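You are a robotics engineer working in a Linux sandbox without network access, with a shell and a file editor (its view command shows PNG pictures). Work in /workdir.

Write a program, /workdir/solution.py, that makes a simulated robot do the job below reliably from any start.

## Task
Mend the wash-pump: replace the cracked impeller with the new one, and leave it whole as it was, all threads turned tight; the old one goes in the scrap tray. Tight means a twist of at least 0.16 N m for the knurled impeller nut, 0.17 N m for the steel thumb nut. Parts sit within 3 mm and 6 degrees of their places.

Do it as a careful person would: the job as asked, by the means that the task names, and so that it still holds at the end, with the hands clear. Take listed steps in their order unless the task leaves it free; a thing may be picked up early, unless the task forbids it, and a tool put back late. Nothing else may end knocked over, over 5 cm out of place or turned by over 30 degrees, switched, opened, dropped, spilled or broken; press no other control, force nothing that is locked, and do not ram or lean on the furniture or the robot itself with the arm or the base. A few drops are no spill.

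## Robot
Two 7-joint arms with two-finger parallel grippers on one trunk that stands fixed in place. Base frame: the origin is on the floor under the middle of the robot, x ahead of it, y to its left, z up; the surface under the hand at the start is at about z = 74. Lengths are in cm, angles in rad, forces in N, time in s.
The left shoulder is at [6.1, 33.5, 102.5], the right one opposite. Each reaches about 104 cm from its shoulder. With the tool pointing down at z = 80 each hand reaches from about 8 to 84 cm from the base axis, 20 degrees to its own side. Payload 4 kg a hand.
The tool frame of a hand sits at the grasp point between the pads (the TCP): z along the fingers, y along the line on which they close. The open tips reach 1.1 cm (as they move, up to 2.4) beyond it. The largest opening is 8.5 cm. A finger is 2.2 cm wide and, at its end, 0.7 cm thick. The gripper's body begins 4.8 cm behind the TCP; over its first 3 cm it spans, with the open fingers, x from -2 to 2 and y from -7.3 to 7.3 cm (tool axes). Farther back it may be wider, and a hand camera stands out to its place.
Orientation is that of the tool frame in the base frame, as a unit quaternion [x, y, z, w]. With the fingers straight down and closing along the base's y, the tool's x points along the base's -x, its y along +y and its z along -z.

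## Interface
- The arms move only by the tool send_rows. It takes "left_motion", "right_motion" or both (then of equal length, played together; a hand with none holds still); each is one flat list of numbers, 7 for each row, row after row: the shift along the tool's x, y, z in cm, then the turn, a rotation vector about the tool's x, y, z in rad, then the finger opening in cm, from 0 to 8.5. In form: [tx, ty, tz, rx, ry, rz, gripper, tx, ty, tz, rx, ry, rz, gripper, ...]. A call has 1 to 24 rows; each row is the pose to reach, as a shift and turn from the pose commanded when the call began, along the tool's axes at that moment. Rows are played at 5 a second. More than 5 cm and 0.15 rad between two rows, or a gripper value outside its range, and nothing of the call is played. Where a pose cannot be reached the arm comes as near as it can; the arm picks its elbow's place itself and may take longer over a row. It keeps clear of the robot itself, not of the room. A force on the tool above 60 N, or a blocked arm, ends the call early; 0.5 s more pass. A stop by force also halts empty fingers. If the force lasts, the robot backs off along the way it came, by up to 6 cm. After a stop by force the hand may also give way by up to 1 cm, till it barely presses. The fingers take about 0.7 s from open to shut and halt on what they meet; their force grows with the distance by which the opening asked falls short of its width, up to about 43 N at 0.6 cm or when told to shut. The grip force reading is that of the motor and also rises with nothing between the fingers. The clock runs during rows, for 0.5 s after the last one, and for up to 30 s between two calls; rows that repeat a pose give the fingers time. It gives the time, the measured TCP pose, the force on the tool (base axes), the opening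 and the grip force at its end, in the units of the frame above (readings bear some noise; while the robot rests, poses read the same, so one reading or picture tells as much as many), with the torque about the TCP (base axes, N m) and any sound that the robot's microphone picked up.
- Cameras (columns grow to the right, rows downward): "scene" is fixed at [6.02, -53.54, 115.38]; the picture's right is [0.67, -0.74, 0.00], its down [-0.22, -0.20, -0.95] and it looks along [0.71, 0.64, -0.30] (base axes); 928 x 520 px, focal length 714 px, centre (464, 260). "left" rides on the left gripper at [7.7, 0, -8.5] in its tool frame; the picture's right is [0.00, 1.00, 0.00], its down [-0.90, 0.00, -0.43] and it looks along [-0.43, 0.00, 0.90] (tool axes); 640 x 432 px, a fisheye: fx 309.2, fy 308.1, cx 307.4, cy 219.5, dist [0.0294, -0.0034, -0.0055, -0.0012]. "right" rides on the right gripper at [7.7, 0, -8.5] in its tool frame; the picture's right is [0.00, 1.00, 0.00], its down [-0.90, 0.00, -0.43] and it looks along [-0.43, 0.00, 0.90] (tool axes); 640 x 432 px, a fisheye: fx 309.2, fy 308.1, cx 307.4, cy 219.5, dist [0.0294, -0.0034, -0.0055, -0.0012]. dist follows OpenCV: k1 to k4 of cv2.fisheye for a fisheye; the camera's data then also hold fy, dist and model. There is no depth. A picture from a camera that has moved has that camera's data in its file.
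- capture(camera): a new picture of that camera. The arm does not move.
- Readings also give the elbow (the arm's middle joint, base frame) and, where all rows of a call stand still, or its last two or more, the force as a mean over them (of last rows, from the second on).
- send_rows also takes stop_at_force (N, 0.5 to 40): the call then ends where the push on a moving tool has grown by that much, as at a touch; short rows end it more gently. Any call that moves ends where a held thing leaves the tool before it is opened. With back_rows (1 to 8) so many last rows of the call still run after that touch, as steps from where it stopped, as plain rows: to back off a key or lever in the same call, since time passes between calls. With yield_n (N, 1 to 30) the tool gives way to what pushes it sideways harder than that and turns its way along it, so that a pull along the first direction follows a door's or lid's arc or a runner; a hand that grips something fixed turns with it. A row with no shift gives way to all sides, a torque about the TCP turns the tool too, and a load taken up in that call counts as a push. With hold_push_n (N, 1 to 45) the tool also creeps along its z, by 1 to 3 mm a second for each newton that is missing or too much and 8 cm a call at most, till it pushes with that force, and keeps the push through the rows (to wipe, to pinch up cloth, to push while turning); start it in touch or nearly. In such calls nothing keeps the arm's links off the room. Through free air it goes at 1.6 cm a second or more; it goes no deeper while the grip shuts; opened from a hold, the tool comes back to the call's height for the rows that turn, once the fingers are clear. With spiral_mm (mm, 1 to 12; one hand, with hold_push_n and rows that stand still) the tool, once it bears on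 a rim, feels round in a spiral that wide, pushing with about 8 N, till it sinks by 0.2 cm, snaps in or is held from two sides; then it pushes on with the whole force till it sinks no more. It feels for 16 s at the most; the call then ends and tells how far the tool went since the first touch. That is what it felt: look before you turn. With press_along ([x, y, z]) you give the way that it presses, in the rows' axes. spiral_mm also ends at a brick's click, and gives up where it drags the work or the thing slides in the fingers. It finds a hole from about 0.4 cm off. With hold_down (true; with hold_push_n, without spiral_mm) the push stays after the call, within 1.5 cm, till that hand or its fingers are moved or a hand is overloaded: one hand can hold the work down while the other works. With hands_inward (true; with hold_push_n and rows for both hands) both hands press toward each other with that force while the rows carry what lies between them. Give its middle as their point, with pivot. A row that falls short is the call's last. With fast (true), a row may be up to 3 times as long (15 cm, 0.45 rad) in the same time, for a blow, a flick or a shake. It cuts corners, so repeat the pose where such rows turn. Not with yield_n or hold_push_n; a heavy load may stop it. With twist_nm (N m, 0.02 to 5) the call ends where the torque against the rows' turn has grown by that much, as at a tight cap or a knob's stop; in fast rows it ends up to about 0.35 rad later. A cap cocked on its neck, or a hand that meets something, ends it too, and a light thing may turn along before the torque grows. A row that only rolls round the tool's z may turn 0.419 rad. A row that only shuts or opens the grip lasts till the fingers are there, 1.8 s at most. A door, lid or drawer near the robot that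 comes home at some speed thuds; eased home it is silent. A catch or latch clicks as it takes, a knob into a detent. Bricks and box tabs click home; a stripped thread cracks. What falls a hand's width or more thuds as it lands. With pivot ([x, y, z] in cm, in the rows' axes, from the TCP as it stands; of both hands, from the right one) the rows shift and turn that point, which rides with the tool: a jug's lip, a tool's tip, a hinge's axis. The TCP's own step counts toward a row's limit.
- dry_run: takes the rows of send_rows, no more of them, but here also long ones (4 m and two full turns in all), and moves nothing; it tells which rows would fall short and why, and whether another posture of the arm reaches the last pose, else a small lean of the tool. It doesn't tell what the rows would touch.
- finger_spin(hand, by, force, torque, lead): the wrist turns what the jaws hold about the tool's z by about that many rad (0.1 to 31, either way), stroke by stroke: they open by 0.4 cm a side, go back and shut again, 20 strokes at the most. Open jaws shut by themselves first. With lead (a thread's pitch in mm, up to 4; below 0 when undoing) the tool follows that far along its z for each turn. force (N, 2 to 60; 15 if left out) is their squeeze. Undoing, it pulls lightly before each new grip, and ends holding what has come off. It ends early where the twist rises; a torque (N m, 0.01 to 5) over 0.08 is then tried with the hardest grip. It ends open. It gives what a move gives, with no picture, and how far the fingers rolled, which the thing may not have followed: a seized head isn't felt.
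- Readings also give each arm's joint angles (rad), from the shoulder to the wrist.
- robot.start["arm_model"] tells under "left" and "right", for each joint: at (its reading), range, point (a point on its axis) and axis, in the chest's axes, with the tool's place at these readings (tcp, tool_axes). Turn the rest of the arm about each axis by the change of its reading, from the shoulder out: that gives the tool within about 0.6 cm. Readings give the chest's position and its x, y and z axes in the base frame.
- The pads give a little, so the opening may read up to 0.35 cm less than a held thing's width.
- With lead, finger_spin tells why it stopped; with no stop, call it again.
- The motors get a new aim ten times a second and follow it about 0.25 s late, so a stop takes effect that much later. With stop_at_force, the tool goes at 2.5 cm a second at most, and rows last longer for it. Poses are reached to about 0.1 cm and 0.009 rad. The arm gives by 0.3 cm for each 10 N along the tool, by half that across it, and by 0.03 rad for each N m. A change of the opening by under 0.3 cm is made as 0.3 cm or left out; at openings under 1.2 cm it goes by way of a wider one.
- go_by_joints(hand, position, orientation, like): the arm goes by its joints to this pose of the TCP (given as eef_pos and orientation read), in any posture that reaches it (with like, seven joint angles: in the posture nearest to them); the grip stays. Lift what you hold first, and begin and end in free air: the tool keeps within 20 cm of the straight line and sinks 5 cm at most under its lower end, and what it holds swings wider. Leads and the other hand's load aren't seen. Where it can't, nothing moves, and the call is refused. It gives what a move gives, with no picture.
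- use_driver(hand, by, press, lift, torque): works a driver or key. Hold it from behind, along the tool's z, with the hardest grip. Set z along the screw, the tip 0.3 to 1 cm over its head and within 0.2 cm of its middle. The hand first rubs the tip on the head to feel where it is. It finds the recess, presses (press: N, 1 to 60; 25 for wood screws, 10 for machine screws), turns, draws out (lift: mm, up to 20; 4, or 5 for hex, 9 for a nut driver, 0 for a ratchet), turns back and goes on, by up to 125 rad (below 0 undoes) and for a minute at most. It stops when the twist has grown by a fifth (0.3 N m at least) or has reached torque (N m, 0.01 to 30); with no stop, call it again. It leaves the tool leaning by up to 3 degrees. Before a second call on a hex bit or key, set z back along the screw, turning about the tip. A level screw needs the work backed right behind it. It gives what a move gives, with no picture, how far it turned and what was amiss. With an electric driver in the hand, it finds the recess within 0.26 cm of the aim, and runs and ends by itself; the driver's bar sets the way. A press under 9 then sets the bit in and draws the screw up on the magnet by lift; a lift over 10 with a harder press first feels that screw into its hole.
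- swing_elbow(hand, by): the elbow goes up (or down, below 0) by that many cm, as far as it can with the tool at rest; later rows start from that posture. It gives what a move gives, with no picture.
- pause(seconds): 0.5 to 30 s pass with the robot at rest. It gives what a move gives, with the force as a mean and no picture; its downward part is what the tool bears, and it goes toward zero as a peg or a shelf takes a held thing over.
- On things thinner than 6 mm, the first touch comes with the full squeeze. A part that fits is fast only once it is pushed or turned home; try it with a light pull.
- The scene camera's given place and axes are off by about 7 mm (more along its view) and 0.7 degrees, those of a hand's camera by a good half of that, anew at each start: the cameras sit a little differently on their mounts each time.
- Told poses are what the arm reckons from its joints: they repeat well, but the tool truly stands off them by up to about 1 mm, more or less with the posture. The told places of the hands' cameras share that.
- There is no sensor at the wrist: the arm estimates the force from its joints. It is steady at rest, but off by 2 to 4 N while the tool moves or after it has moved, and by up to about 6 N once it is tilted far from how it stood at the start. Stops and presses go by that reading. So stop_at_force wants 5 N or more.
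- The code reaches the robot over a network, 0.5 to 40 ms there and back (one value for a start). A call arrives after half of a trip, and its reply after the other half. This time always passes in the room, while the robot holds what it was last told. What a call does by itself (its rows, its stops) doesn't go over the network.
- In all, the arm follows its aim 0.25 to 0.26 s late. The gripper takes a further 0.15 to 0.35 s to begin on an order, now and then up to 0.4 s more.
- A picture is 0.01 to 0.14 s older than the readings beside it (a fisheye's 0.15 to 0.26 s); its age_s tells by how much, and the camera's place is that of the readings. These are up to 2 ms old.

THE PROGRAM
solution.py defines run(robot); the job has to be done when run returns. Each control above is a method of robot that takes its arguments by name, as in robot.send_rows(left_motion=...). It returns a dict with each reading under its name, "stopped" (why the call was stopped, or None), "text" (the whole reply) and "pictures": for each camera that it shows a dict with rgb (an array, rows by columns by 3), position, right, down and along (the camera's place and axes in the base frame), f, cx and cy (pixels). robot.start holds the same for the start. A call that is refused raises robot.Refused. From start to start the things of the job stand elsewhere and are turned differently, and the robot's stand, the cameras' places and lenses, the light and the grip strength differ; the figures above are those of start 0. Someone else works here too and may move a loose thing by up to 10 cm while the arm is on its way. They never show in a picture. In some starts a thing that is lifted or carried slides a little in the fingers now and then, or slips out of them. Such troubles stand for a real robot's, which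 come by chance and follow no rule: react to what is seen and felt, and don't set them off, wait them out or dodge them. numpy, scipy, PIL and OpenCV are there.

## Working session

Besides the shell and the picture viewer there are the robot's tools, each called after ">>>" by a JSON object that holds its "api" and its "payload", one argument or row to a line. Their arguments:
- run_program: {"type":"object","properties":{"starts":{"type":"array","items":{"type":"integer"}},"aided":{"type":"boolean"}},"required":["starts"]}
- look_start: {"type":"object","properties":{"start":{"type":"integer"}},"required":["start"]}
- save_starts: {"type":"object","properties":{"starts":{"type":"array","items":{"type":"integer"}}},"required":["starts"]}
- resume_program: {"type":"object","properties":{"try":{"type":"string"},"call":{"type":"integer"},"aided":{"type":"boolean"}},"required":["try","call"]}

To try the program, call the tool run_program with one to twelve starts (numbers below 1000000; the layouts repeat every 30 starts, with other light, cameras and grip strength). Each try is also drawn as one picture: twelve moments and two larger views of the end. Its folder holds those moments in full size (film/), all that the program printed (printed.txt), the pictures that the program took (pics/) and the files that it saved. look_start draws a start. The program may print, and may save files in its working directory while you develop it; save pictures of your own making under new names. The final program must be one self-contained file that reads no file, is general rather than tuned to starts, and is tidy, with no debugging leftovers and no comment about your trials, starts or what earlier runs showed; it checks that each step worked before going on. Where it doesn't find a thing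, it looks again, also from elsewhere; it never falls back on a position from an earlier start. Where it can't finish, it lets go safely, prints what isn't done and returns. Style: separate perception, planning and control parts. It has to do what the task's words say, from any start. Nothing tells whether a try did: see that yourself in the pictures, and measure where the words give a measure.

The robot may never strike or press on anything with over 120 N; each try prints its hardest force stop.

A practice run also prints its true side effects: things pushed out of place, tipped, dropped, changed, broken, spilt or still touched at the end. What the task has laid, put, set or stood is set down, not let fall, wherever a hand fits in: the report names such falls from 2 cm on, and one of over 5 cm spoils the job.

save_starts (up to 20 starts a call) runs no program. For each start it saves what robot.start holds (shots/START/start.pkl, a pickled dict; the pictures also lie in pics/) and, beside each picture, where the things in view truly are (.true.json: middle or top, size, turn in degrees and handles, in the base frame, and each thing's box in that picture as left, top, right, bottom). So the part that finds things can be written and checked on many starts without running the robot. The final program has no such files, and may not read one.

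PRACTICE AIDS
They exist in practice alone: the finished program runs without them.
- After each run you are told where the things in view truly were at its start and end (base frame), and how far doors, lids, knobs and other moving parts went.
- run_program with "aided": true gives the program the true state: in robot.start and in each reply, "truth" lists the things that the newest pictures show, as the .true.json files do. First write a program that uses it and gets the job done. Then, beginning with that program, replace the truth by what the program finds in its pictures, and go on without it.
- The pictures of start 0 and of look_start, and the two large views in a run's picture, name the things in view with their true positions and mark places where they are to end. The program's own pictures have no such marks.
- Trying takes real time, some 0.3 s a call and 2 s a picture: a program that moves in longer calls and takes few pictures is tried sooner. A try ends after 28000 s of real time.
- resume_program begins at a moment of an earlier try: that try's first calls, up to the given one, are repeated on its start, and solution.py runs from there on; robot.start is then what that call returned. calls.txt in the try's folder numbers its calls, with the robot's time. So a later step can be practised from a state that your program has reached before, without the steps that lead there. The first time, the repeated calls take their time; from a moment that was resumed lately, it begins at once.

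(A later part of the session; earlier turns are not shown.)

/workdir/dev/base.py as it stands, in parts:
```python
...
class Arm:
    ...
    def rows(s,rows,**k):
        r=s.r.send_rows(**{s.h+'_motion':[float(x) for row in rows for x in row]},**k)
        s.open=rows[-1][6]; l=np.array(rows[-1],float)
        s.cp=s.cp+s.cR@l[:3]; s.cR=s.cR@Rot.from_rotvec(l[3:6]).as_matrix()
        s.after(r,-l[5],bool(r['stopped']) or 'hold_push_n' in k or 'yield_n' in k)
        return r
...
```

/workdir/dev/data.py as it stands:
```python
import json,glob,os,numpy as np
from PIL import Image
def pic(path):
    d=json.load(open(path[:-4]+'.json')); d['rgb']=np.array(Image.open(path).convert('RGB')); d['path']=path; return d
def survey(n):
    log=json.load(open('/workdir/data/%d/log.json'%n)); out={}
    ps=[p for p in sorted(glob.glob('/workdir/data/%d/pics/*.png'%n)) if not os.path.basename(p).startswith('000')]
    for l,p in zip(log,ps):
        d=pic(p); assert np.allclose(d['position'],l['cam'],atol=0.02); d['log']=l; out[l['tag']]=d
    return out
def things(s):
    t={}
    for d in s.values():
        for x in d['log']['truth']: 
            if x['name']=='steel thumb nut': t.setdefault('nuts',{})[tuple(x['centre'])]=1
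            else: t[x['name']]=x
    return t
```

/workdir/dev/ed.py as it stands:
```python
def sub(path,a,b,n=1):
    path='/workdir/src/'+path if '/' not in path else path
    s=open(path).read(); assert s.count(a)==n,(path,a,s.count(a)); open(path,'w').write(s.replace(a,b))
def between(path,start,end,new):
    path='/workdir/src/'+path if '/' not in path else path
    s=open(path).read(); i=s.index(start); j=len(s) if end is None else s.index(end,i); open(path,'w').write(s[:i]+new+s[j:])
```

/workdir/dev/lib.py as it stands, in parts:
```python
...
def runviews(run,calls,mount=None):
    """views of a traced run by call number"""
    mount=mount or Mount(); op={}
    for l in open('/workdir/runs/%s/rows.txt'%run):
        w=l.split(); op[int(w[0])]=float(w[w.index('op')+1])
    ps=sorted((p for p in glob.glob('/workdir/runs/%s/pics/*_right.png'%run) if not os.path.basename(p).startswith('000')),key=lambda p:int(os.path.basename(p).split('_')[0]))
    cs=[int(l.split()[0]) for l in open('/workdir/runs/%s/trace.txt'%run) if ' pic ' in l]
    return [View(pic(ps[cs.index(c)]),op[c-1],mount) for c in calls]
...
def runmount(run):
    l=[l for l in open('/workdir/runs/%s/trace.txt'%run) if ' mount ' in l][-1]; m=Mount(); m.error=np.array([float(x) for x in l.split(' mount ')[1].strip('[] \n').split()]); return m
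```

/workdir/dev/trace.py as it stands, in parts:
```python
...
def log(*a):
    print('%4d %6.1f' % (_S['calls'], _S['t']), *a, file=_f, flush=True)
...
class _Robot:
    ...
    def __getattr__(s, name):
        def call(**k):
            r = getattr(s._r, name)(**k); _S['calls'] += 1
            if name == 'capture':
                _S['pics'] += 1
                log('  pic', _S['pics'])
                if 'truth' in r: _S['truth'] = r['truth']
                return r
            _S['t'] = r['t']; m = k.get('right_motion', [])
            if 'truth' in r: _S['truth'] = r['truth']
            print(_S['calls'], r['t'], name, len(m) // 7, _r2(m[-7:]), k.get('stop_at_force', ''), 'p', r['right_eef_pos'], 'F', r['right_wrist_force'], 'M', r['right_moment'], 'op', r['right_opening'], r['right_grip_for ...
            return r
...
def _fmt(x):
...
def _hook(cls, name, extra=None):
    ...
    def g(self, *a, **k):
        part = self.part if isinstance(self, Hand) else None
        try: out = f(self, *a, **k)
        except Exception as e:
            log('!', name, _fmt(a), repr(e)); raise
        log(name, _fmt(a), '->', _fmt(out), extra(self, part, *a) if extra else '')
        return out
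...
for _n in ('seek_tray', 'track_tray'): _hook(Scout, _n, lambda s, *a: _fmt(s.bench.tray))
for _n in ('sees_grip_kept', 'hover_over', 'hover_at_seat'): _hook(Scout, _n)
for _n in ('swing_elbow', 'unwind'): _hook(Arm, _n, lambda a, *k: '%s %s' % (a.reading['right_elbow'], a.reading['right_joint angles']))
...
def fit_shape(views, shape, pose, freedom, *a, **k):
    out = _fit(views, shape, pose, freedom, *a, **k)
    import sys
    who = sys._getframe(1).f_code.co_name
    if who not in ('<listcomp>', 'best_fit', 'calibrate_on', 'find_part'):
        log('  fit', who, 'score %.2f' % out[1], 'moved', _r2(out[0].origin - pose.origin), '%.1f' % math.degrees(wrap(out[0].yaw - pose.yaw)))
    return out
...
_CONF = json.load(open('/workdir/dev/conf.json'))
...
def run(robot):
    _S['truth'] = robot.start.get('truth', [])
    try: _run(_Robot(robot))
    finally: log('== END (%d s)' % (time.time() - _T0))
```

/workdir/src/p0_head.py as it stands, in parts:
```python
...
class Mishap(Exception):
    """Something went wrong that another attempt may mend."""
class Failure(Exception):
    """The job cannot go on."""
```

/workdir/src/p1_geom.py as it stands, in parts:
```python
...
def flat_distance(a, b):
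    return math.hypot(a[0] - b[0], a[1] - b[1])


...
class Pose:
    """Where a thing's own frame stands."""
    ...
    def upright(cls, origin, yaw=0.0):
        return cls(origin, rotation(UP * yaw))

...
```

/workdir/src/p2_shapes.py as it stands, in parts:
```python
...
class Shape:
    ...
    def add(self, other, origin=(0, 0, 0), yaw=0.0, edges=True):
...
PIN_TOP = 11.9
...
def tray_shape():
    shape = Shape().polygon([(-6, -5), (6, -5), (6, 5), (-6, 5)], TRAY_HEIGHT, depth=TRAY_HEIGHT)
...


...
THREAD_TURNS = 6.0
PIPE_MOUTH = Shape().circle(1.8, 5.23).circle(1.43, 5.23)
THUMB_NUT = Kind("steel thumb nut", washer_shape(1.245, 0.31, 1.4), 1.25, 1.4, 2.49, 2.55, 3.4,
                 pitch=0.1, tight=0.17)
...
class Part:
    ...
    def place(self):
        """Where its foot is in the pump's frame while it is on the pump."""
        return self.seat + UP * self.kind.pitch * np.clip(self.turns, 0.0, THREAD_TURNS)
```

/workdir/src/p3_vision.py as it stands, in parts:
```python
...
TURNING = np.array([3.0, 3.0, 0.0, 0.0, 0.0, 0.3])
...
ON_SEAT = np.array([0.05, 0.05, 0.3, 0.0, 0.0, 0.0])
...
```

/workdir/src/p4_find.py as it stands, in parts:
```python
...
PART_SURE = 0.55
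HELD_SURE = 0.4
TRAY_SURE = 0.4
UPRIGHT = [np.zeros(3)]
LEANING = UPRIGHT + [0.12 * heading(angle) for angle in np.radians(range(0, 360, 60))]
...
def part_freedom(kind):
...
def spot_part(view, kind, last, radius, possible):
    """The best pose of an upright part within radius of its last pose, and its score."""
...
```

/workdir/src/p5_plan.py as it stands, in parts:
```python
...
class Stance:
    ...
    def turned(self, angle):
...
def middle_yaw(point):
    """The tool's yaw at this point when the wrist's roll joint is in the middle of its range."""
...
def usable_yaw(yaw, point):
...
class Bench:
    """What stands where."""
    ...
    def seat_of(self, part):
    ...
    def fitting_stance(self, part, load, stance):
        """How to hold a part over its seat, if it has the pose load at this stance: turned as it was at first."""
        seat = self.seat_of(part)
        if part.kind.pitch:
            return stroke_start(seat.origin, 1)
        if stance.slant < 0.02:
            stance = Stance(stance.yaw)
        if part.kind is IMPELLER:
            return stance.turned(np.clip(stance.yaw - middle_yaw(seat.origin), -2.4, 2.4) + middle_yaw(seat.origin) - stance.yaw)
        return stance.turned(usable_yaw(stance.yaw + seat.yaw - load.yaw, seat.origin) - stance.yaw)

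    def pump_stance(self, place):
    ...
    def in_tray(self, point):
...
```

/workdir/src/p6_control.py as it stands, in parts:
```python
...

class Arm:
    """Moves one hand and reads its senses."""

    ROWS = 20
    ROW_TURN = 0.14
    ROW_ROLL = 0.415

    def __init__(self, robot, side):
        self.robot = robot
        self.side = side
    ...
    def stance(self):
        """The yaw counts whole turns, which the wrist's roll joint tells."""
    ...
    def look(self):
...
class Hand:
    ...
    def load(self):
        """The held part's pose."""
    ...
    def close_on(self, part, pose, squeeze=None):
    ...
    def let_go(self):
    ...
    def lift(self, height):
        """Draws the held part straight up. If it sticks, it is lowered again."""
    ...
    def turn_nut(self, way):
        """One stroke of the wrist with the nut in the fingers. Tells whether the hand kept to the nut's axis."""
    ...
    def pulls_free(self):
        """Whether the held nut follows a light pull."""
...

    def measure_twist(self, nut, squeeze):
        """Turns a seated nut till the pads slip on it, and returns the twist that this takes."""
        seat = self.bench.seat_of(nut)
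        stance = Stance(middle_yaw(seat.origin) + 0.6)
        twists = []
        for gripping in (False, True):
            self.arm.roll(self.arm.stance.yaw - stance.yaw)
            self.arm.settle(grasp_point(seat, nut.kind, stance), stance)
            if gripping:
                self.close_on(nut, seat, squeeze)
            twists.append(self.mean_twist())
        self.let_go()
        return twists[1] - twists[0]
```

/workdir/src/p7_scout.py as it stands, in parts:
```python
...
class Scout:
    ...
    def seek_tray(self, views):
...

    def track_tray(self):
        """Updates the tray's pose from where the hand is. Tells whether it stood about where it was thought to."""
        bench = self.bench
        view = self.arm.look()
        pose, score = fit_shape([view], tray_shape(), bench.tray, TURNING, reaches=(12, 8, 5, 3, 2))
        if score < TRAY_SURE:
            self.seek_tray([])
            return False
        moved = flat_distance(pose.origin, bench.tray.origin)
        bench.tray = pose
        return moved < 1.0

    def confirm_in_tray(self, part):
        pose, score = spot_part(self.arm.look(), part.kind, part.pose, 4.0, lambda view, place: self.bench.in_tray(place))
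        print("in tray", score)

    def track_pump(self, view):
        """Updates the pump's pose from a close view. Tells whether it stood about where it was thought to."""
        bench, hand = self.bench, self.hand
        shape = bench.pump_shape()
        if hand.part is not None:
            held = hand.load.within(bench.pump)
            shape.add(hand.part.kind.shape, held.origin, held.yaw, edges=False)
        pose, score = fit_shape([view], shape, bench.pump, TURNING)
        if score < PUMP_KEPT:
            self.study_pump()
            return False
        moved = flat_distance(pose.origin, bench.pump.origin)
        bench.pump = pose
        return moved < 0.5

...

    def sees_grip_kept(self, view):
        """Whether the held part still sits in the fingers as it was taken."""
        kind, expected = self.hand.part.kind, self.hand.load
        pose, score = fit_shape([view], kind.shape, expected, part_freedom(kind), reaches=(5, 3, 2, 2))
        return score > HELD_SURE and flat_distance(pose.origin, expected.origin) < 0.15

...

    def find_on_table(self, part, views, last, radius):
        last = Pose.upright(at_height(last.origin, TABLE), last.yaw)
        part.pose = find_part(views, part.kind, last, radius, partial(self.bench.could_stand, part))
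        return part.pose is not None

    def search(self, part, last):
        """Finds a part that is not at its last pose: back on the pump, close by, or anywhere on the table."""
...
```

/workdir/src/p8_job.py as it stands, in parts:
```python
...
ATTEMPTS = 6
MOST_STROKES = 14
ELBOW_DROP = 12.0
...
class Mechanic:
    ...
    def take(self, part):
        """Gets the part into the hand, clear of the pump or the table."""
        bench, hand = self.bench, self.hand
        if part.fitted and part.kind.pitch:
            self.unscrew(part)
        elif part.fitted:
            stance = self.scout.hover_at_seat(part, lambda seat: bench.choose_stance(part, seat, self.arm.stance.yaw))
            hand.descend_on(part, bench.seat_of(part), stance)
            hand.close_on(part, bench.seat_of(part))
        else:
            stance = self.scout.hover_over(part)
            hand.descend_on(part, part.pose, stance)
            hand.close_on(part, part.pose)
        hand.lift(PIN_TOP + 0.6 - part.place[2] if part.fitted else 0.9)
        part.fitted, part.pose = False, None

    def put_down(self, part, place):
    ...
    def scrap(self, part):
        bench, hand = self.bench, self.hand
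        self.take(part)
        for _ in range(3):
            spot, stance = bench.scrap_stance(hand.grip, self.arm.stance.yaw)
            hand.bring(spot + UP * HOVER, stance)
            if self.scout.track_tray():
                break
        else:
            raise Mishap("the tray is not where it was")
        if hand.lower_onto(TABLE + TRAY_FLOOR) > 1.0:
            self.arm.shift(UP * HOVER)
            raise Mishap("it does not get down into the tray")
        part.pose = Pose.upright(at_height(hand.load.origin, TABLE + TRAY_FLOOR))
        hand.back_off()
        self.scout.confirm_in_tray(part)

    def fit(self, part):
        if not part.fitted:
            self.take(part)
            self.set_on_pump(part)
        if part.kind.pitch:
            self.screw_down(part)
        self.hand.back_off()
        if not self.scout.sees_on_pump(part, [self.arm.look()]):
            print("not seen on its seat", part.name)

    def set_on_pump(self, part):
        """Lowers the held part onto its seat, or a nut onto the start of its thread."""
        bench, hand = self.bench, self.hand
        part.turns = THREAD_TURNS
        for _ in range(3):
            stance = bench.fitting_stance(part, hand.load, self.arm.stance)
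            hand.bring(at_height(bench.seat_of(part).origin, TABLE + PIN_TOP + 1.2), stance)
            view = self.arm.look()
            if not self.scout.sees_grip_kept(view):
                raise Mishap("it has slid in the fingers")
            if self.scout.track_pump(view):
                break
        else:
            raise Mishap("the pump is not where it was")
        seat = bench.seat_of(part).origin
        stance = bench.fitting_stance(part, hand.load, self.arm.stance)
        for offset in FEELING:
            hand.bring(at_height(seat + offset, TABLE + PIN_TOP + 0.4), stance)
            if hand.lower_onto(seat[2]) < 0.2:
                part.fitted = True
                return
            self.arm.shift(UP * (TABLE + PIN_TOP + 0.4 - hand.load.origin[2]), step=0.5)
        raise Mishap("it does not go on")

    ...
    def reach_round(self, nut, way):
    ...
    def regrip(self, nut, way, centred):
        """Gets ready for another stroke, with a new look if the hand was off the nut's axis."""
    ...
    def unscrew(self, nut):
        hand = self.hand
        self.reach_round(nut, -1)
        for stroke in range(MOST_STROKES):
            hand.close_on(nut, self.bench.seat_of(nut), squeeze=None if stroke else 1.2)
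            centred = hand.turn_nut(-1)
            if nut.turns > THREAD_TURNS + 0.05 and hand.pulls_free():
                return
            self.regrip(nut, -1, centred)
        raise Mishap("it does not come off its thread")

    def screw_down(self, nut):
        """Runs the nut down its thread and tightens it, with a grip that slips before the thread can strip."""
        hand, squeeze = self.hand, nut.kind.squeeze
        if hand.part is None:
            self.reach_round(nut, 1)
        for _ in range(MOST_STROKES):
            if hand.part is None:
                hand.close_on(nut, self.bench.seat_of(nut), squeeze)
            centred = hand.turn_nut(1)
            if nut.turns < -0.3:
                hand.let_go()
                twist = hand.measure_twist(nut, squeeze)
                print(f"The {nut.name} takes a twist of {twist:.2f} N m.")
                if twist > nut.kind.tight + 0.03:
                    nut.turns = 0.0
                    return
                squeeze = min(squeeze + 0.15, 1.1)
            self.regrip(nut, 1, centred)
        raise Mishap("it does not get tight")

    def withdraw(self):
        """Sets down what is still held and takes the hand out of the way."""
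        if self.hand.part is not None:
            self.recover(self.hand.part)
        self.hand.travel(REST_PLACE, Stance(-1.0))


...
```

```bash
cd /workdir; grep -n "close_on\|turn_nut" runs/016_start1/trace.txt | awk '{print}' | grep -v "close_on.*turns [1-9]" | cut -c1-210 | sed -n 1,14p; echo; grep "close_on knurled" runs/016_start1/trace.txt | sed 's/.*op /op /' ; grep "study_pump\|track_pump  " runs/016_start1/trace.txt | cut -c1-120 | sed -n '1p;$p'; cat dev/ed.py dev/build.sh; ls dev
```

```text
19:  31   44.2 close_on thumb nut 1 P[57.82 -20.71 84.20] -173.0/0.0 -> None p[57.84, -20.71, 86.74] F[0.2, 0.6, 0.6] op 2.48 43.1 turns 0.00 true [57.8, -20.8, 84.9] -83/0
20:  32   49.2 turn_nut -1 -> True p[57.83, -20.76, 86.83] F[1.4, -2.2, -0.5] op 2.44 42.7 turns 0.86 true [57.8, -20.8, 85.0] -138/0
21:  35   56.3 close_on thumb nut 1 P[57.82 -20.71 84.29] -173.0/0.0 -> None p[57.83, -20.73, 86.75] F[0.0, -1.1, -0.5] op 2.44 23.1 turns 0.86 true [57.8, -20.8, 85.0] -138/0
22:  36   61.3 turn_nut -1 -> True p[57.79, -20.76, 86.76] F[0.4, -1.8, 1.3] op 2.4 21.2 turns 1.72 true [57.8, -20.8, 85.0] 176/0
24:  44   76.2 turn_nut -1 -> True p[57.9, -20.78, 86.99] F[-1.3, -1.0, 1.7] op 2.48 24.7 turns 2.58 true [57.8, -20.8, 85.1] 125/0
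26:  49   90.1 turn_nut -1 -> True p[57.88, -20.76, 87.1] F[-0.7, -3.2, 2.3] op 2.4 20.7 turns 3.44 true [57.8, -20.8, 85.2] 73/0
28:  54  104.0 turn_nut -1 -> True p[57.83, -20.77, 87.2] F[-1.5, 0.2, 2.3] op 2.48 24.4 turns 4.30 true [57.8, -20.8, 85.3] 23/0
30:  59  116.7 turn_nut -1 -> True p[57.84, -20.78, 87.28] F[0.9, -1.5, 2.2] op 2.4 23.2 turns 5.16 true [57.8, -20.8, 85.4] -34/0
32:  63  128.6 turn_nut -1 -> True p[57.85, -20.77, 87.29] F[-0.1, -1.9, 2.0] op 2.48 25.0 turns 6.02 true [57.8, -20.8, 85.5] -84/0
34:  71  143.6 turn_nut -1 -> True p[57.83, -20.74, 87.4] F[-0.9, -3.1, 2.1] op 2.48 25.2 turns 6.88 true [57.8, -20.8, 85.5] -134/1
48:  96  176.7 close_on thumb nut 2 P[65.85 -14.73 84.20] -172.9/0.0 -> None p[65.89, -14.76, 86.73] F[-0.4, -0.2, 0.5] op 2.44 42.5 turns 0.00 true [65.9, -14.8, 84.9] -83/0
49:  97  182.4 turn_nut -1 -> True p[65.89, -14.8, 86.8] F[1.2, -1.8, 0.5] op 2.44 43.1 turns 0.86 true [65.9, -14.8, 85.0] -136/0
50: 103  192.7 close_on thumb nut 2 P[65.85 -14.73 84.29] -172.9/0.0 -> None p[65.86, -14.78, 86.75] F[-0.5, -0.4, -1.6] op 2.48 25.0 turns 0.86 true [65.9, -14.8, 85.0] -136/0
51: 104  197.9 turn_nut -1 -> True p[65.83, -14.8, 86.88] F[0.1, 0.2, -2.6] op 2.44 24.9 turns 1.72 true [65.9, -14.8, 85.0] 175/0

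op 2.32 42.8 turns 0.00 true [60.1, -15.5, 85.1] -83/0
op 2.36 24.8 turns 0.86 true [60.1, -15.5, 85.2] -136/0
op 2.36 24.4 turns 1.72 true [60.1, -15.5, 85.4] 174/0
op 2.32 25.2 turns 2.58 true [60.1, -15.5, 85.5] 122/0
op 2.4 24.5 turns 3.44 true [60.1, -15.5, 85.6] 74/0
op 2.32 24.9 turns 4.30 true [60.1, -15.5, 85.7] 23/0
op 2.4 24.9 turns 5.15 true [60.1, -15.5, 85.8] -30/0
op 2.36 24.8 turns 6.01 true [60.1, -15.5, 85.9] -79/1
op 2.28 20.8 turns 6.87 true [55.2, -27.3, 74.6] -42/0
op 2.4 24.3 turns 5.14 true [60.1, -15.5, 85.8] -90/0
op 2.36 25.1 turns 4.28 true [60.1, -15.5, 85.7] -40/0
op 2.4 24.5 turns 3.42 true [60.1, -15.5, 85.6] 17/0
op 2.36 24.8 turns 2.56 true [60.1, -15.5, 85.5] 66/0
op 2.32 25.1 turns 1.70 true [60.1, -15.5, 85.4] 118/0
op 2.4 24.6 turns 0.84 true [60.1, -15.5, 85.2] 166/0
op 2.32 21.0 turns -0.02 true [60.1, -15.5, 85.1] -143/0
op 2.32 20.8 turns -0.88 true [60.1, -15.5, 85.1] -155/0
op 2.4 33.5 turns -0.88 true [60.1, -15.5, 85.1] -156/0
op 2.36 33.6 turns -1.73 true [60.1, -15.5, 85.1] -161/0
  21   30.5 study_pump  -> None P[60.12 -15.40 74.00] -173.0/0.0 true [60.1, -15.5, 80.0] -83/0 mount [0.083 0.122 -0.29
1110 1714.8 study_pump  -> None P[60.02 -15.49 74.00] -174.2/0.0 true [60.1, -15.6, 80.0] -85/0 mount [0.103 0.194 -0.29
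def sub(path,a,b,n=1):
    path='/workdir/src/'+path if '/' not in path else path
    s=open(path).read(); assert s.count(a)==n,(path,a,s.count(a)); open(path,'w').write(s.replace(a,b))
def between(path,start,end,new):
    path='/workdir/src/'+path if '/' not in path else path
    s=open(path).read(); i=s.index(start); j=len(s) if end is None else s.index(end,i); open(path,'w').write(s[:i]+new+s[j:])
#!/bin/sh
# build.sh            final program
# build.sh '{json}'   traced program with that configuration
cd /workdir
if [ -z "$1" ]; then cat src/p*.py > solution.py; else echo "$1" > dev/conf.json; cat src/p*.py dev/trace.py > solution.py; fi
python3 -m py_compile solution.py && (python3 -m pyflakes solution.py 2>/dev/null | head); wc -l solution.py
G.json
base.py
build.sh
conf.json
data.py
e1.py
e2.py
e3.py
e4.py
e5.py
e6.py
e7.py
ed.py
lib.py
q_lift.py
s1.py
t_cal.py
t_cal2.py
t_find.py
t_geo.py
t_map.py
t_ortho.py
t_parts.py
t_parts2.py
t_plan.py
t_rep.py
t_torque.py
t_yaw.py
trace.py
```

```bash
cd /workdir; grep -n "measure_twist\|close_on thumb\|turn_nut 1" runs/016_start19/trace.txt | sed 's/P\[.*-> None//' | cut -c1-190 | sed -n '22,75p'
```

```text
108: 237  493.7 close_on thumb nut 3  p[63.74, -10.92, 87.18] F[0.0, -0.7, 0.8] op 2.45 38.8 turns 4.30 true [63.7, -11.0, 85.3] -6/0
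110: 242  507.8 close_on thumb nut 3  p[63.77, -10.95, 87.26] F[0.0, -1.4, -0.3] op 2.48 43.2 turns 5.16 true [63.7, -11.0, 85.4] -64/0
112: 247  521.3 close_on thumb nut 3  p[63.78, -10.93, 87.39] F[-0.6, -0.5, -0.6] op 2.45 39.5 turns 6.02 true [63.7, -11.0, 85.5] -114/0
268: 496  894.4 turn_nut 1 -> True p[65.15, -16.6, 87.67] F[-3.9, -3.6, 0.2] op 2.33 33.3 turns 5.14 true [65.1, -16.6, 85.8] -162/0
270: 502  909.5 turn_nut 1 -> True p[65.17, -16.58, 87.57] F[-1.8, -2.4, -0.1] op 2.39 42.8 turns 4.28 true [65.1, -16.6, 85.7] -112/0
272: 509  924.2 turn_nut 1 -> True p[65.17, -16.55, 87.51] F[0.1, -1.3, 0.6] op 2.29 37.2 turns 3.42 true [65.1, -16.6, 85.6] -57/0
274: 514  938.3 turn_nut 1 -> True p[65.15, -16.59, 87.37] F[-0.3, -2.4, 0.3] op 2.39 43.5 turns 2.56 true [65.1, -16.6, 85.5] -7/0
276: 520  953.2 turn_nut 1 -> True p[65.16, -16.61, 87.27] F[-0.8, -2.1, -0.1] op 2.36 43.0 turns 1.70 true [65.1, -16.6, 85.4] 46/0
278: 525  966.7 turn_nut 1 -> True p[65.15, -16.58, 87.15] F[0.5, -4.2, 0.3] op 2.33 39.1 turns 0.84 true [65.1, -16.6, 85.2] 94/0
280: 529  980.0 turn_nut 1 -> True p[65.19, -16.53, 87.03] F[1.3, -3.3, 0.3] op 2.39 43.3 turns -0.02 true [65.1, -16.6, 85.1] 147/0
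282: 533  992.9 turn_nut 1 -> True p[65.21, -16.52, 86.88] F[1.5, -2.4, 0.0] op 2.36 35.7 turns -0.88 true [65.1, -16.6, 85.1] 134/0
286: 569 1022.9 measure_twist knurled impeller nut 0.620 -> 0.195 p[65.18, -16.51, 87.07] F[-0.2, -1.3, -0.1] op 3.32 0.0 turns -0.88 true [65.1, -16.6, 85.1] 133/0
351: 653 1119.5 close_on thumb nut 1  p[62.49, -28.73, 76.59] F[0.1, -0.1, -0.4] op 2.45 34.0 turns 6.88 true [62.5, -28.8, 74.7] -78/1
361: 666 1142.2 turn_nut 1 -> True p[60.97, -20.61, 87.22] F[0.0, -1.9, 0.0] op 2.36 32.9 turns 5.14 true [60.9, -20.6, 85.4] -131/0
362: 671 1151.1 close_on thumb nut 1  p[61.01, -20.6, 87.24] F[-0.2, -0.8, 0.0] op 2.48 44.0 turns 5.14 true [60.9, -20.6, 85.4] -131/0
363: 672 1156.3 turn_nut 1 -> True p[60.99, -20.57, 87.13] F[-2.7, -1.2, 0.0] op 2.48 43.4 turns 4.28 true [60.9, -20.6, 85.3] -81/0
364: 676 1164.2 close_on thumb nut 1  p[61.05, -20.6, 87.2] F[0.9, -3.4, -0.3] op 2.45 39.1 turns 4.28 true [60.9, -20.6, 85.3] -81/0
365: 677 1169.3 turn_nut 1 -> True p[61.06, -20.54, 87.04] F[-0.6, -2.4, -0.8] op 2.36 27.5 turns 3.42 true [60.9, -20.6, 85.2] -23/0
366: 682 1178.7 close_on thumb nut 1  p[61.04, -20.61, 87.13] F[-2.4, -3.0, -0.6] op 2.48 43.3 turns 3.42 true [60.9, -20.6, 85.2] -23/0
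367: 683 1183.9 turn_nut 1 -> True p[61.03, -20.54, 87.02] F[-4.3, -1.0, 0.0] op 2.48 43.2 turns 2.56 true [60.9, -20.6, 85.1] 27/0
368: 687 1191.7 close_on thumb nut 1  p[60.96, -20.6, 86.99] F[1.4, -3.5, -0.4] op 2.45 39.8 turns 2.56 true [60.9, -20.6, 85.1] 27/0
369: 688 1196.9 turn_nut 1 -> True p[60.97, -20.59, 86.85] F[0.8, -4.8, 0.2] op 2.36 26.7 turns 1.71 true [60.9, -20.6, 85.1] 85/0
370: 691 1204.8 close_on thumb nut 1  p[60.98, -20.61, 86.9] F[-0.5, -2.3, -0.6] op 2.48 43.3 turns 1.71 true [60.9, -20.6, 85.1] 85/0
371: 692 1209.9 turn_nut 1 -> True p[60.99, -20.59, 86.79] F[0.2, -4.1, -0.1] op 2.48 43.4 turns 0.85 true [60.9, -20.6, 85.0] 135/0
372: 695 1217.4 close_on thumb nut 1  p[60.95, -20.6, 86.8] F[-1.9, -2.7, -0.2] op 2.45 39.3 turns 0.85 true [60.9, -20.6, 85.0] 135/0
373: 696 1222.5 turn_nut 1 -> True p[60.93, -20.54, 86.61] F[-1.9, -4.2, -0.1] op 2.36 26.6 turns -0.01 true [60.9, -20.6, 84.9] -167/0
374: 702 1232.3 close_on thumb nut 1  p[61.05, -20.55, 86.79] F[-0.4, -1.2, -0.9] op 2.48 43.4 turns -0.01 true [60.9, -20.6, 84.9] -164/0
375: 703 1237.5 turn_nut 1 -> True p[61.03, -20.46, 86.74] F[-2.8, -1.0, -0.9] op 2.48 42.3 turns -0.87 true [60.9, -20.6, 84.8] -13/0
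377: 725 1257.1 close_on thumb nut 1  p[60.94, -20.5, 86.77] F[-2.7, -0.3, 0.4] op 2.36 34.2 turns -0.87 true [60.9, -20.6, 84.8] -13/0
379: 738 1266.8 measure_twist thumb nut 1 0.620 -> 0.167 p[61.01, -20.64, 86.68] F[-0.4, -2.6, -0.7] op 3.44 0.1 turns -0.87 true [60.9, -20.6, 84.8] -18/0
380: 745 1275.8 close_on thumb nut 1  p[61.01, -20.54, 86.72] F[0.5, -1.3, -0.1] op 2.48 43.6 turns -0.87 true [60.9, -20.6, 84.8] -17/0
381: 746 1280.9 turn_nut 1 -> True p[60.88, -20.58, 86.54] F[-4.4, -0.2, -0.3] op 2.39 39.8 turns -1.73 true [61.2, -20.2, 84.8] -27/0
383: 766 1301.9 close_on thumb nut 1  p[60.96, -20.52, 86.68] F[-1.2, -0.2, 0.0] op 2.48 44.3 turns -1.73 true [61.2, -20.2, 84.8] -26/0
385: 779 1311.7 measure_twist thumb nut 1 0.770 -> 0.315 p[60.92, -20.15, 86.54] F[-0.7, -1.8, -0.3] op 3.44 0.0 turns -1.73 true [61.2, -20.2, 84.8] -27/0
395: 794 1328.2 close_on thumb nut 2  p[62.07, -4.41, 76.52] F[0.1, -1.1, 0.8] op 2.48 43.4 turns 6.88 true [62.1, -4.4, 74.7] 120/0
417: 828 1374.5 turn_nut 1 -> True p[71.19, -18.8, 87.19] F[0.1, -1.1, 0.7] op 2.48 42.9 turns 5.14 true [71.2, -18.8, 85.4] -119/0
418: 835 1385.7 close_on thumb nut 2  p[71.17, -18.78, 87.23] F[-2.2, -2.1, -0.2] op 2.48 34.1 turns 5.14 true [71.2, -18.8, 85.4] -119/0
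419: 836 1391.4 turn_nut 1 -> True p[71.22, -18.76, 87.1] F[-3.5, -3.4, -0.4] op 2.36 26.8 turns 4.28 true [71.2, -18.8, 85.3] -60/0
420: 843 1402.6 close_on thumb nut 2  p[71.2, -18.79, 87.22] F[-0.6, -0.6, 0.7] op 2.48 43.3 turns 4.28 true [71.2, -18.8, 85.3] -60/0
421: 844 1408.2 turn_nut 1 -> True p[71.18, -18.8, 87.09] F[-1.5, -2.2, -0.2] op 2.48 43.0 turns 3.42 true [71.2, -18.8, 85.2] -10/0
422: 848 1416.8 close_on thumb nut 2  p[71.17, -18.78, 87.13] F[-0.5, 0.0, -1.0] op 2.45 38.8 turns 3.42 true [71.2, -18.8, 85.2] -10/0
423: 849 1422.6 turn_nut 1 -> True p[71.17, -18.8, 87.03] F[-0.3, 0.5, -0.9] op 2.39 27.0 turns 2.56 true [71.2, -18.8, 85.1] 48/0
424: 852 1431.2 close_on thumb nut 2  p[71.17, -18.8, 87.02] F[-1.0, -0.2, -1.3] op 2.48 43.5 turns 2.56 true [71.2, -18.8, 85.1] 48/0
425: 853 1436.8 turn_nut 1 -> True p[71.2, -18.78, 86.93] F[-1.3, -0.5, 0.3] op 2.48 43.2 turns 1.70 true [71.2, -18.8, 85.1] 97/0
426: 860 1447.9 close_on thumb nut 2  p[71.22, -18.78, 86.91] F[0.3, 0.1, 0.4] op 2.48 34.7 turns 1.70 true [71.2, -18.8, 85.1] 97/0
427: 861 1453.5 turn_nut 1 -> True p[71.19, -18.81, 86.79] F[-0.4, 0.1, 0.0] op 2.36 32.3 turns 0.84 true [71.2, -18.8, 85.0] 156/0
428: 868 1464.6 close_on thumb nut 2  p[71.24, -18.78, 86.78] F[-1.1, -0.6, -1.2] op 2.48 43.1 turns 0.84 true [71.2, -18.8, 85.0] 155/0
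429: 869 1470.2 turn_nut 1 -> True p[71.13, -18.89, 86.62] F[-2.9, -3.9, -0.1] op 2.39 27.8 turns -0.02 true [71.1, -18.9, 84.9] -127/0
430: 876 1481.9 close_on thumb nut 2  p[71.13, -18.82, 86.7] F[-3.1, -2.2, 1.4] op 2.48 43.0 turns -0.02 true [71.1, -18.9, 84.9] -126/0
431: 877 1487.6 turn_nut 1 -> False p[70.96, -19.05, 86.6] F[-5.9, -5.7, -1.1] op 2.39 31.9 turns -0.88 true [71.1, -18.9, 84.9] -170/0
433: 894 1506.2 close_on thumb nut 2  p[71.14, -18.82, 86.7] F[-0.5, 0.3, 2.7] op 2.45 39.4 turns -0.88 true [71.1, -18.9, 84.9] -166/0
435: 907 1518.1 measure_twist thumb nut 2 0.620 -> 0.181 p[71.1, -18.77, 86.65] F[0.1, -1.1, -1.1] op 3.44 0.1 turns -0.88 true [71.1, -18.9, 84.9] -170/0
441: 924 1537.7 close_on thumb nut 2  p[71.15, -18.86, 86.76] F[-1.3, -1.3, -0.4] op 2.48 44.5 turns -0.88 true [71.1, -18.9, 84.9] -170/0
442: 925 1543.3 turn_nut 1 -> False p[70.95, -19.1, 86.57] F[-6.9, -4.8, -0.6] op 2.39 40.8 turns -1.74 true [71.1, -18.9, 84.9] -170/0
```

```bash
cd /workdir; cat > dev/t_seat.py <<'EOF'
exec(open('/workdir/dev/lib.py').read())
import pickle,re
for run in sys.argv[1:]:
    mount=runmount(run); step=None; pump=None; last=None
    L=open('/workdir/runs/%s/trace.txt'%run).read().split('\n'); rows=[]
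    for l in L:
        if '== STEP' in l: step=int(l.split('STEP')[1].split()[0])
        if ' pic ' in l: last=int(l.split()[0])
        m=re.search(r'track_pump  -> \w+ P\[(\S+) (\S+) (\S+)\] (\S+)/',l)
        if m:
            pump=Pose.upright([float(m.group(i)) for i in (1,2,3)],math.radians(float(m.group(4))))
            if step<10: rows.append((step,last,pump))
        if 'fit sees_on_pump' in l and 10<=step<=17: rows.append((step,last,pump))
    b=Bench(); seen=set()
    for step,call,pump in rows:
        if step in seen or step<2: continue
        seen.add(step); v=runviews(run,[call],mount)[0]; b.pump=pump; out=[]
        for p in b.parts[:-1]:
            pose,score=fit_shape([v],p.kind.shape,b.seat_of(p),ON_SEAT,reaches=(3,2,2))
            out.append('%s %.2f%s'%(p.name[:5]+p.name[-1],score,'' if np.linalg.norm(pose.origin-b.seat_of(p).origin)<0.3 else '*'))
        print(run[4:],step,' '.join(out))
EOF
python3 dev/t_seat.py 016_start1 016_start19 016_start9
```

```text
start1 2 thumb1 0.67 thumb2 0.79 thumb3 0.00 coverr 0.62 diffug 0.09 knurlt 0.12 thrusr 0.02 crackr 0.07
start1 3 thumb1 0.20 thumb2 0.57 thumb3 0.65 coverr 0.62 diffug 0.03 knurlt 0.08 thrusr 0.11* crackr 0.04
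start1 4 thumb1 0.15 thumb2 0.12 thumb3 0.63 coverr 0.74 diffug 0.05 knurlt 0.08 thrusr 0.21 crackr 0.11
start1 5 thumb1 0.27 thumb2 0.40 thumb3 0.18 coverr 0.76 diffug 0.12 knurlt 0.10 thrusr 0.13 crackr 0.05
start1 6 thumb1 0.18 thumb2 0.11 thumb3 0.19 coverr 0.08 diffug 0.75 knurlt 0.68 thrusr 0.37 crackr 0.15
start1 7 thumb1 0.18 thumb2 0.00 thumb3 0.16 coverr 0.10 diffug 0.15 knurlt 0.69 thrusr 0.31 crackr 0.50
start1 8 thumb1 0.26 thumb2 0.11 thumb3 0.09 coverr 0.16 diffug 0.19 knurlt 0.28 thrusr 0.73 crackr 0.53
start1 9 thumb1 0.21 thumb2 0.17 thumb3 0.18 coverr 0.17 diffug 0.14 knurlt 0.32 thrusr 0.26 crackr 0.65
start1 10 thumb1 0.00 thumb2 0.22 thumb3 0.18 coverr 0.16 diffug 0.14 knurlt 0.32 thrusr 0.29 crackr 0.58
start1 11 thumb1 0.28 thumb2 0.08 thumb3 0.06 coverr 0.15 diffug 0.15 knurlt 0.27 thrusr 0.48 crackr 0.53
start1 12 thumb1 0.18 thumb2 0.18 thumb3 0.00 coverr 0.16 diffug 0.18 knurlt 0.59 thrusr 0.32 crackr 0.41
start1 13 thumb1 0.18 thumb2 0.13 thumb3 0.13 coverr 0.09 diffug 0.76 knurlt 0.64 thrusr 0.40 crackr 0.20
start1 14 thumb1 0.20 thumb2 0.17 thumb3 0.28 coverr 0.81 diffug 0.12 knurlt 0.13 thrusr 0.13 crackr 0.08
start1 15 thumb1 0.57 thumb2 0.14 thumb3 0.25 coverr 0.63 diffug 0.05 knurlt 0.10 thrusr 0.21 crackr 0.06
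start1 16 thumb1 0.00 thumb2 0.34 thumb3 0.01 coverr 0.59 diffug 0.06 knurlt 0.15 thrusr 0.08 crackr 0.09
start1 17 thumb1 0.73 thumb2 0.80 thumb3 0.55 coverr 0.64 diffug 0.03 knurlt 0.14 thrusr 0.09 crackr 0.09
start19 2 thumb1 0.66 thumb2 0.00 thumb3 0.00 coverr 0.66 diffug 0.06 knurlt 0.12 thrusr 0.03 crackr 0.10
start19 3 thumb1 0.23 thumb2 0.56 thumb3 0.64 coverr 0.57 diffug 0.03 knurlt 0.06 thrusr 0.11 crackr 0.05
start19 4 thumb1 0.17 thumb2 0.13 thumb3 0.66 coverr 0.61 diffug 0.03 knurlt 0.10 thrusr 0.06 crackr 0.05
start19 5 thumb1 0.20 thumb2 0.13 thumb3 0.19 coverr 0.74 diffug 0.03 knurlt 0.13 thrusr 0.14 crackr 0.08
start19 6 thumb1 0.00 thumb2 0.00 thumb3 0.15 coverr 0.09 diffug 0.73 knurlt 0.68 thrusr 0.30 crackr 0.11
start19 7 thumb1 0.19 thumb2 0.15 thumb3 0.00 coverr 0.12 diffug 0.14 knurlt 0.64 thrusr 0.30 crackr 0.48
start19 8 thumb1 0.00 thumb2 0.26 thumb3 0.16 coverr 0.14 diffug 0.12 knurlt 0.31 thrusr 0.77 crackr 0.48
start19 9 thumb1 0.00 thumb2 0.14 thumb3 0.18 coverr 0.12 diffug 0.14 knurlt 0.25 thrusr 0.38 crackr 0.65
start19 10 thumb1 0.11 thumb2 0.17 thumb3 0.21 coverr 0.15 diffug 0.13 knurlt 0.28 thrusr 0.25 crackr 0.55
start19 11 thumb1 0.01 thumb2 0.16 thumb3 0.24 coverr 0.11 diffug 0.15 knurlt 0.31 thrusr 0.69 crackr 0.45
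start19 12 thumb1 0.01 thumb2 0.16 thumb3 0.19 coverr 0.13 diffug 0.15 knurlt 0.57 thrusr 0.32 crackr 0.38
start19 13 thumb1 0.00 thumb2 0.00 thumb3 0.16 coverr 0.07 diffug 0.73 knurlt 0.74 thrusr 0.32 crackr 0.08
start19 14 thumb1 0.15 thumb2 0.04 thumb3 0.30 coverr 0.82 diffug 0.03 knurlt 0.14 thrusr 0.13 crackr 0.14
start19 15 thumb1 0.13 thumb2 0.12 thumb3 0.08 coverr 0.17 diffug 0.09* knurlt 0.08 thrusr 0.07 crackr 0.05
start19 16 thumb1 0.90 thumb2 0.60 thumb3 0.00 coverr 0.62 diffug 0.07 knurlt 0.03 thrusr 0.02 crackr 0.16
start9 2 thumb1 0.73 thumb2 0.00 thumb3 0.00 coverr 0.70 diffug 0.05 knurlt 0.04 thrusr 0.02 crackr 0.14
start9 3 thumb1 0.18 thumb2 0.73 thumb3 0.69 coverr 0.63 diffug 0.04 knurlt 0.09 thrusr 0.09 crackr 0.04
start9 4 thumb1 0.16 thumb2 0.16 thumb3 0.67 coverr 0.63 diffug 0.03 knurlt 0.12 thrusr 0.11 crackr 0.10
start9 5 thumb1 0.15 thumb2 0.30 thumb3 0.23 coverr 0.73 diffug 0.03 knurlt 0.12 thrusr 0.11 crackr 0.08
start9 6 thumb1 0.00 thumb2 0.20 thumb3 0.00 coverr 0.08 diffug 0.76 knurlt 0.74 thrusr 0.33 crackr 0.11
start9 7 thumb1 0.19 thumb2 0.00 thumb3 0.00 coverr 0.11 diffug 0.14 knurlt 0.72 thrusr 0.33 crackr 0.45
start9 8 thumb1 0.19 thumb2 0.00 thumb3 0.19 coverr 0.12 diffug 0.14 knurlt 0.35 thrusr 0.81 crackr 0.48
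start9 9 thumb1 0.27 thumb2 0.13 thumb3 0.19 coverr 0.14 diffug 0.15 knurlt 0.31 thrusr 0.32 crackr 0.64
start9 10 thumb1 0.23 thumb2 0.17 thumb3 0.29 coverr 0.13 diffug 0.18 knurlt 0.29 thrusr 0.29 crackr 0.61
start9 11 thumb1 0.17 thumb2 0.00 thumb3 0.19 coverr 0.12 diffug 0.13 knurlt 0.36 thrusr 0.67 crackr 0.54
```

```bash
cd /workdir; cat > /tmp/e.py <<'EOF'
exec(open('/workdir/dev/ed.py').read())
sub('p2_shapes.py','2.49, 2.55, 3.4,','2.49, 2.8, 3.25,')
sub('p4_find.py','HELD_SURE = 0.4\nTRAY_SURE = 0.4\n','SEAT_SURE = 0.44\nTRAY_SURE = 0.4\nTRAY_KEPT = 0.28\n')
between('p7_scout.py','    def track_tray(self):','    def track_pump(self, view):','''    def track_tray(self):
        """Updates the tray's pose from where the hand is. Tells whether it stood about where it was thought to."""
        bench, view = self.bench, self.arm.look()
        pose, score = fit_shape([view], tray_shape(), bench.tray, TURNING, reaches=(12, 8, 5, 3, 2))
        if score < TRAY_KEPT:
            self.seek_tray([view])
            return False
        moved = flat_distance(pose.origin, bench.tray.origin)
        bench.tray = pose
        return moved < 1.0

    def sees_in_tray(self, part):
        _, score = spot_part(self.arm.look(), part.kind, part.pose, 4.0, lambda _, place: self.bench.in_tray(place))
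        return score > SEAT_SURE

''')
between('p7_scout.py','    def sees_grip_kept(self, view):','    def find_on_table(','''    def sees_slide(self, view):
        """Whether the view shows the held part off its place in the fingers."""
        kind, expected = self.hand.part.kind, self.hand.load
        pose, score = fit_shape([view], kind.shape, expected, part_freedom(kind), reaches=(8, 5, 3, 2, 2))
        return score > PART_SURE and flat_distance(pose.origin, expected.origin) > 0.2

    def sees_on_pump(self, part, views):
        seat = self.bench.seat_of(part)
        pose, score = fit_shape(views, part.kind.shape, seat, ON_SEAT, reaches=(3, 2, 2))
        return score > SEAT_SURE and np.linalg.norm(pose.origin - seat.origin) < 0.3

    def confirm_on_pump(self, part):
        view = self.arm.look()
        if not (self.track_pump(view) and self.sees_on_pump(part, [view])):
            self.search(part, self.bench.seat_of(part))
            if not part.fitted:
                raise Mishap("it is not on its seat")

''')
sub('p8_job.py','''        self.scout.confirm_in_tray(part)
''','''        if not self.scout.sees_in_tray(part):
            print("NOT SEEN IN TRAY")
''')
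sub('p8_job.py','''        if not self.scout.sees_on_pump(part, [self.arm.look()]):
            print("not seen on its seat", part.name)
''','''        self.scout.confirm_on_pump(part)
''')
sub('p8_job.py','''            if not self.scout.sees_grip_kept(view):''','''            if self.scout.sees_slide(view):''')
between('p8_job.py','    def screw_down(self, nut):','    def withdraw(self):','''    def screw_down(self, nut):
        """Runs the nut down its thread, then turns on with a hard grip till the pads slip on it."""
        hand = self.hand
        if hand.part is None:
            self.reach_round(nut, 1)
        for stroke in range(MOST_STROKES):
            if hand.part is None:
                hand.close_on(nut, self.bench.seat_of(nut), HARD_SQUEEZE if nut.turns < 0.2 else None)
            centred = hand.turn_nut(1)
            if stroke == 2 and hand.pulls_free():
                nut.turns = THREAD_TURNS
                self.lift_off(nut)
                raise Mishap("it does not take its thread")
            if nut.turns < -1.3:
                hand.let_go()
                twist = hand.measure_twist(nut)
                print(f"The {nut.name} takes a twist of {twist:.2f} N m.")
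                if twist > nut.kind.tight + 0.03:
                    nut.turns = 0.0
                    return
            self.regrip(nut, 1, centred)
        raise Failure(f"the {nut.name} does not get tight")

''')
sub('p8_job.py','''        hand.lift(PIN_TOP + 0.6 - part.place[2] if part.fitted else 0.9)
        part.fitted, part.pose = False, None
''','''        self.lift_off(part)

    def lift_off(self, part):
        self.hand.lift(PIN_TOP + 0.6 - part.place[2] if part.fitted else 0.9)
        part.fitted, part.pose = False, None
''')
sub('p8_job.py','squeeze=None if stroke else 1.2)','None if stroke else HARD_SQUEEZE)')
sub('p8_job.py','MOST_STROKES = 14','MOST_STROKES = 12')
sub('p6_control.py','def measure_twist(self, nut, squeeze):','def measure_twist(self, nut):')
sub('p6_control.py','self.close_on(nut, seat, squeeze)','self.close_on(nut, seat, HARD_SQUEEZE)')
sub('p6_control.py','''class Arm:
''','''HARD_SQUEEZE = 1.1


class Arm:
''')
sub('p5_plan.py','''            return stance.turned(np.clip(stance.yaw - middle_yaw(seat.origin), -2.4, 2.4) + middle_yaw(seat.origin) - stance.yaw)
        return stance.turned(usable_yaw(stance.yaw + seat.yaw - load.yaw, seat.origin) - stance.yaw)
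''','''            yaw = np.clip(stance.yaw, middle_yaw(seat.origin) - 2.4, middle_yaw(seat.origin) + 2.4)
        else:
            yaw = usable_yaw(stance.yaw + seat.yaw - load.yaw, seat.origin)
        return stance.turned(yaw - stance.yaw)
''')
T='/workdir/dev/trace.py'
sub(T,"            r = getattr(s._r, name)(**k); _S['calls'] += 1\n","            if _S['t'] > _CONF.get('tmax', 2700) or time.time() - _T0 > _CONF.get('rmax', 7500): raise TimeoutError('dev limit')\n            r = getattr(s._r, name)(**k); _S['calls'] += 1\n")
sub(T,"('sees_grip_kept', 'hover_over', 'hover_at_seat')","('sees_slide', 'sees_in_tray', 'hover_over', 'hover_at_seat')")
sub(T,"    finally: log(","    except TimeoutError: print('DEV LIMIT')\n    finally: log(")
sub(T,"        except Exception as e:\n            log('!', name, _fmt(a), repr(e)); raise","        except Exception as e:\n            log('!', name, _fmt(a), repr(e)[:150]); raise")
EOF
python3 /tmp/e.py; grep -n "track_tray" -A0 runs/016_start1/trace.txt | head; sed -n 172,214p runs/016_start1/trace.txt | cut -c1-170 | grep -v pic | head -30; dev/build.sh '{}'
```

```text
178: 366  669.1   fit track_tray score 0.37 moved [0.03 -0.47 0.00] 0.8
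--
181: 371  676.7 track_tray  -> False P[79.95 13.11 74.00] 106.8/0.0
--
184: 377  686.9   fit track_tray score 0.38 moved [0.15 -0.46 0.00] 0.7
--
187: 382  694.7 track_tray  -> False P[79.98 13.10 74.00] 106.9/0.0
--
190: 390  704.7   fit track_tray score 0.35 moved [0.12 -0.44 0.00] 0.8
--
 356  654.5 track_pump  -> True P[60.11 -15.40 74.00] -173.1/0.0 true [60.1, -15.5, 80.0] -83/0
 356  654.5 hover_at_seat cracked impeller  -> S(-2.23 0.00) 
 360  660.2 close_on cracked impeller P[60.11 -15.40 81.90] -173.1/0.0 -> None p[60.1, -15.37, 85.47] F[-1.5, 0.1, 0.7] op 1.8 34.9 true [60.1, -15.4, 82.8] -83/0
 361  663.9 lift 4.600 -> None p[60.14, -15.37, 90.1] F[-0.9, -0.5, -0.4] op 1.8 34.3 true [60.1, -15.5, 87.5] -83/0
 361  663.9 scrap_stance P[-0.01 0.00 3.64] -135.0/179.8 -2.235 -> [78.24 11.98 74.40] S(-2.58 0.46) 
 366  669.1   fit track_tray score 0.37 moved [0.03 -0.47 0.00] 0.8
 371  676.7 seek_tray  -> None P[79.95 13.11 74.00] 106.8/0.0
 371  676.7 track_tray  -> False P[79.95 13.11 74.00] 106.8/0.0
 371  676.7 scrap_stance P[-0.01 0.00 3.64] -135.0/179.8 -0.224 -> [78.26 12.04 74.40] S(-2.58 0.46) 
 377  686.9   fit track_tray score 0.38 moved [0.15 -0.46 0.00] 0.7
 382  694.7 seek_tray  -> None P[79.98 13.10 74.00] 106.9/0.0
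 382  694.7 track_tray  -> False P[79.98 13.10 74.00] 106.9/0.0
 382  694.7 scrap_stance P[-0.01 0.00 3.64] -135.0/179.8 -0.220 -> [78.29 12.03 74.40] S(-2.58 0.46) 
 390  704.7   fit track_tray score 0.35 moved [0.12 -0.44 0.00] 0.8
 395  712.4 seek_tray  -> None P[79.98 13.08 74.00] 106.7/0.0
 395  712.4 track_tray  -> False P[79.98 13.08 74.00] 106.7/0.0
 398  718.0 lower_onto 74.000 -> -0.111 p[67.16, -31.94, 77.54] F[-1.1, -1.1, -0.4] op 1.8 34.4 true [67.2, -32.0, 74.9] 17/0
 400  720.3 back_off  -> None p[67.11, -31.96, 82.11] F[-0.5, -0.1, 0.0] op 2.88 0.0 true [67.2, -32.0, 74.9] 17/0
 402  721.3   fit sees_standing score 0.59 moved [0.01 -0.00 0.00] 0.0
 402  721.3 sees_standing cracked impeller -> True P[67.17 -31.94 74.00] -72.6/0.0 true [67.2, -32.0, 74.9] 17/0
 402  721.3 put_down cracked impeller [67.20 -32.00 74.00] -> None 
 402  721.3 recover cracked impeller -> None 
 404  722.4   fit sees_standing score 0.57 moved [0.00 0.01 0.00] 0.0
 404  722.4 sees_standing cracked impeller -> True P[67.17 -31.93 74.00] -72.6/0.0 true [67.2, -32.0, 74.9] 17/0
 404  722.4 hover_over cracked impeller -> S(-0.48 0.00) 
 410  729.2 close_on cracked impeller P[67.17 -31.93 74.00] -72.6/0.0 -> None p[67.25, -31.97, 77.66] F[-0.8, -1.5, 0.2] op 1.8 38.7 true [67.2, -32.0, 74.9] 17/0
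 411  730.3 lift 0.900 -> None p[67.26, -31.94, 78.56] F[0.6, 0.3, -0.9] op 1.8 39.0 true [67.2, -32.0, 75.8] 17/0
 411  730.3 scrap_stance P[-0.02 0.00 3.59] -135.0/179.9 -0.481 -> [78.29 12.01 74.40] S(-2.58 0.46) 
 418  741.4   fit track_tray score 0.40 moved [0.13 -0.43 0.00] 0.4
 418  741.4 track_tray  -> True P[80.11 12.65 74.00] 107.2/0.0
1859 solution.py
```

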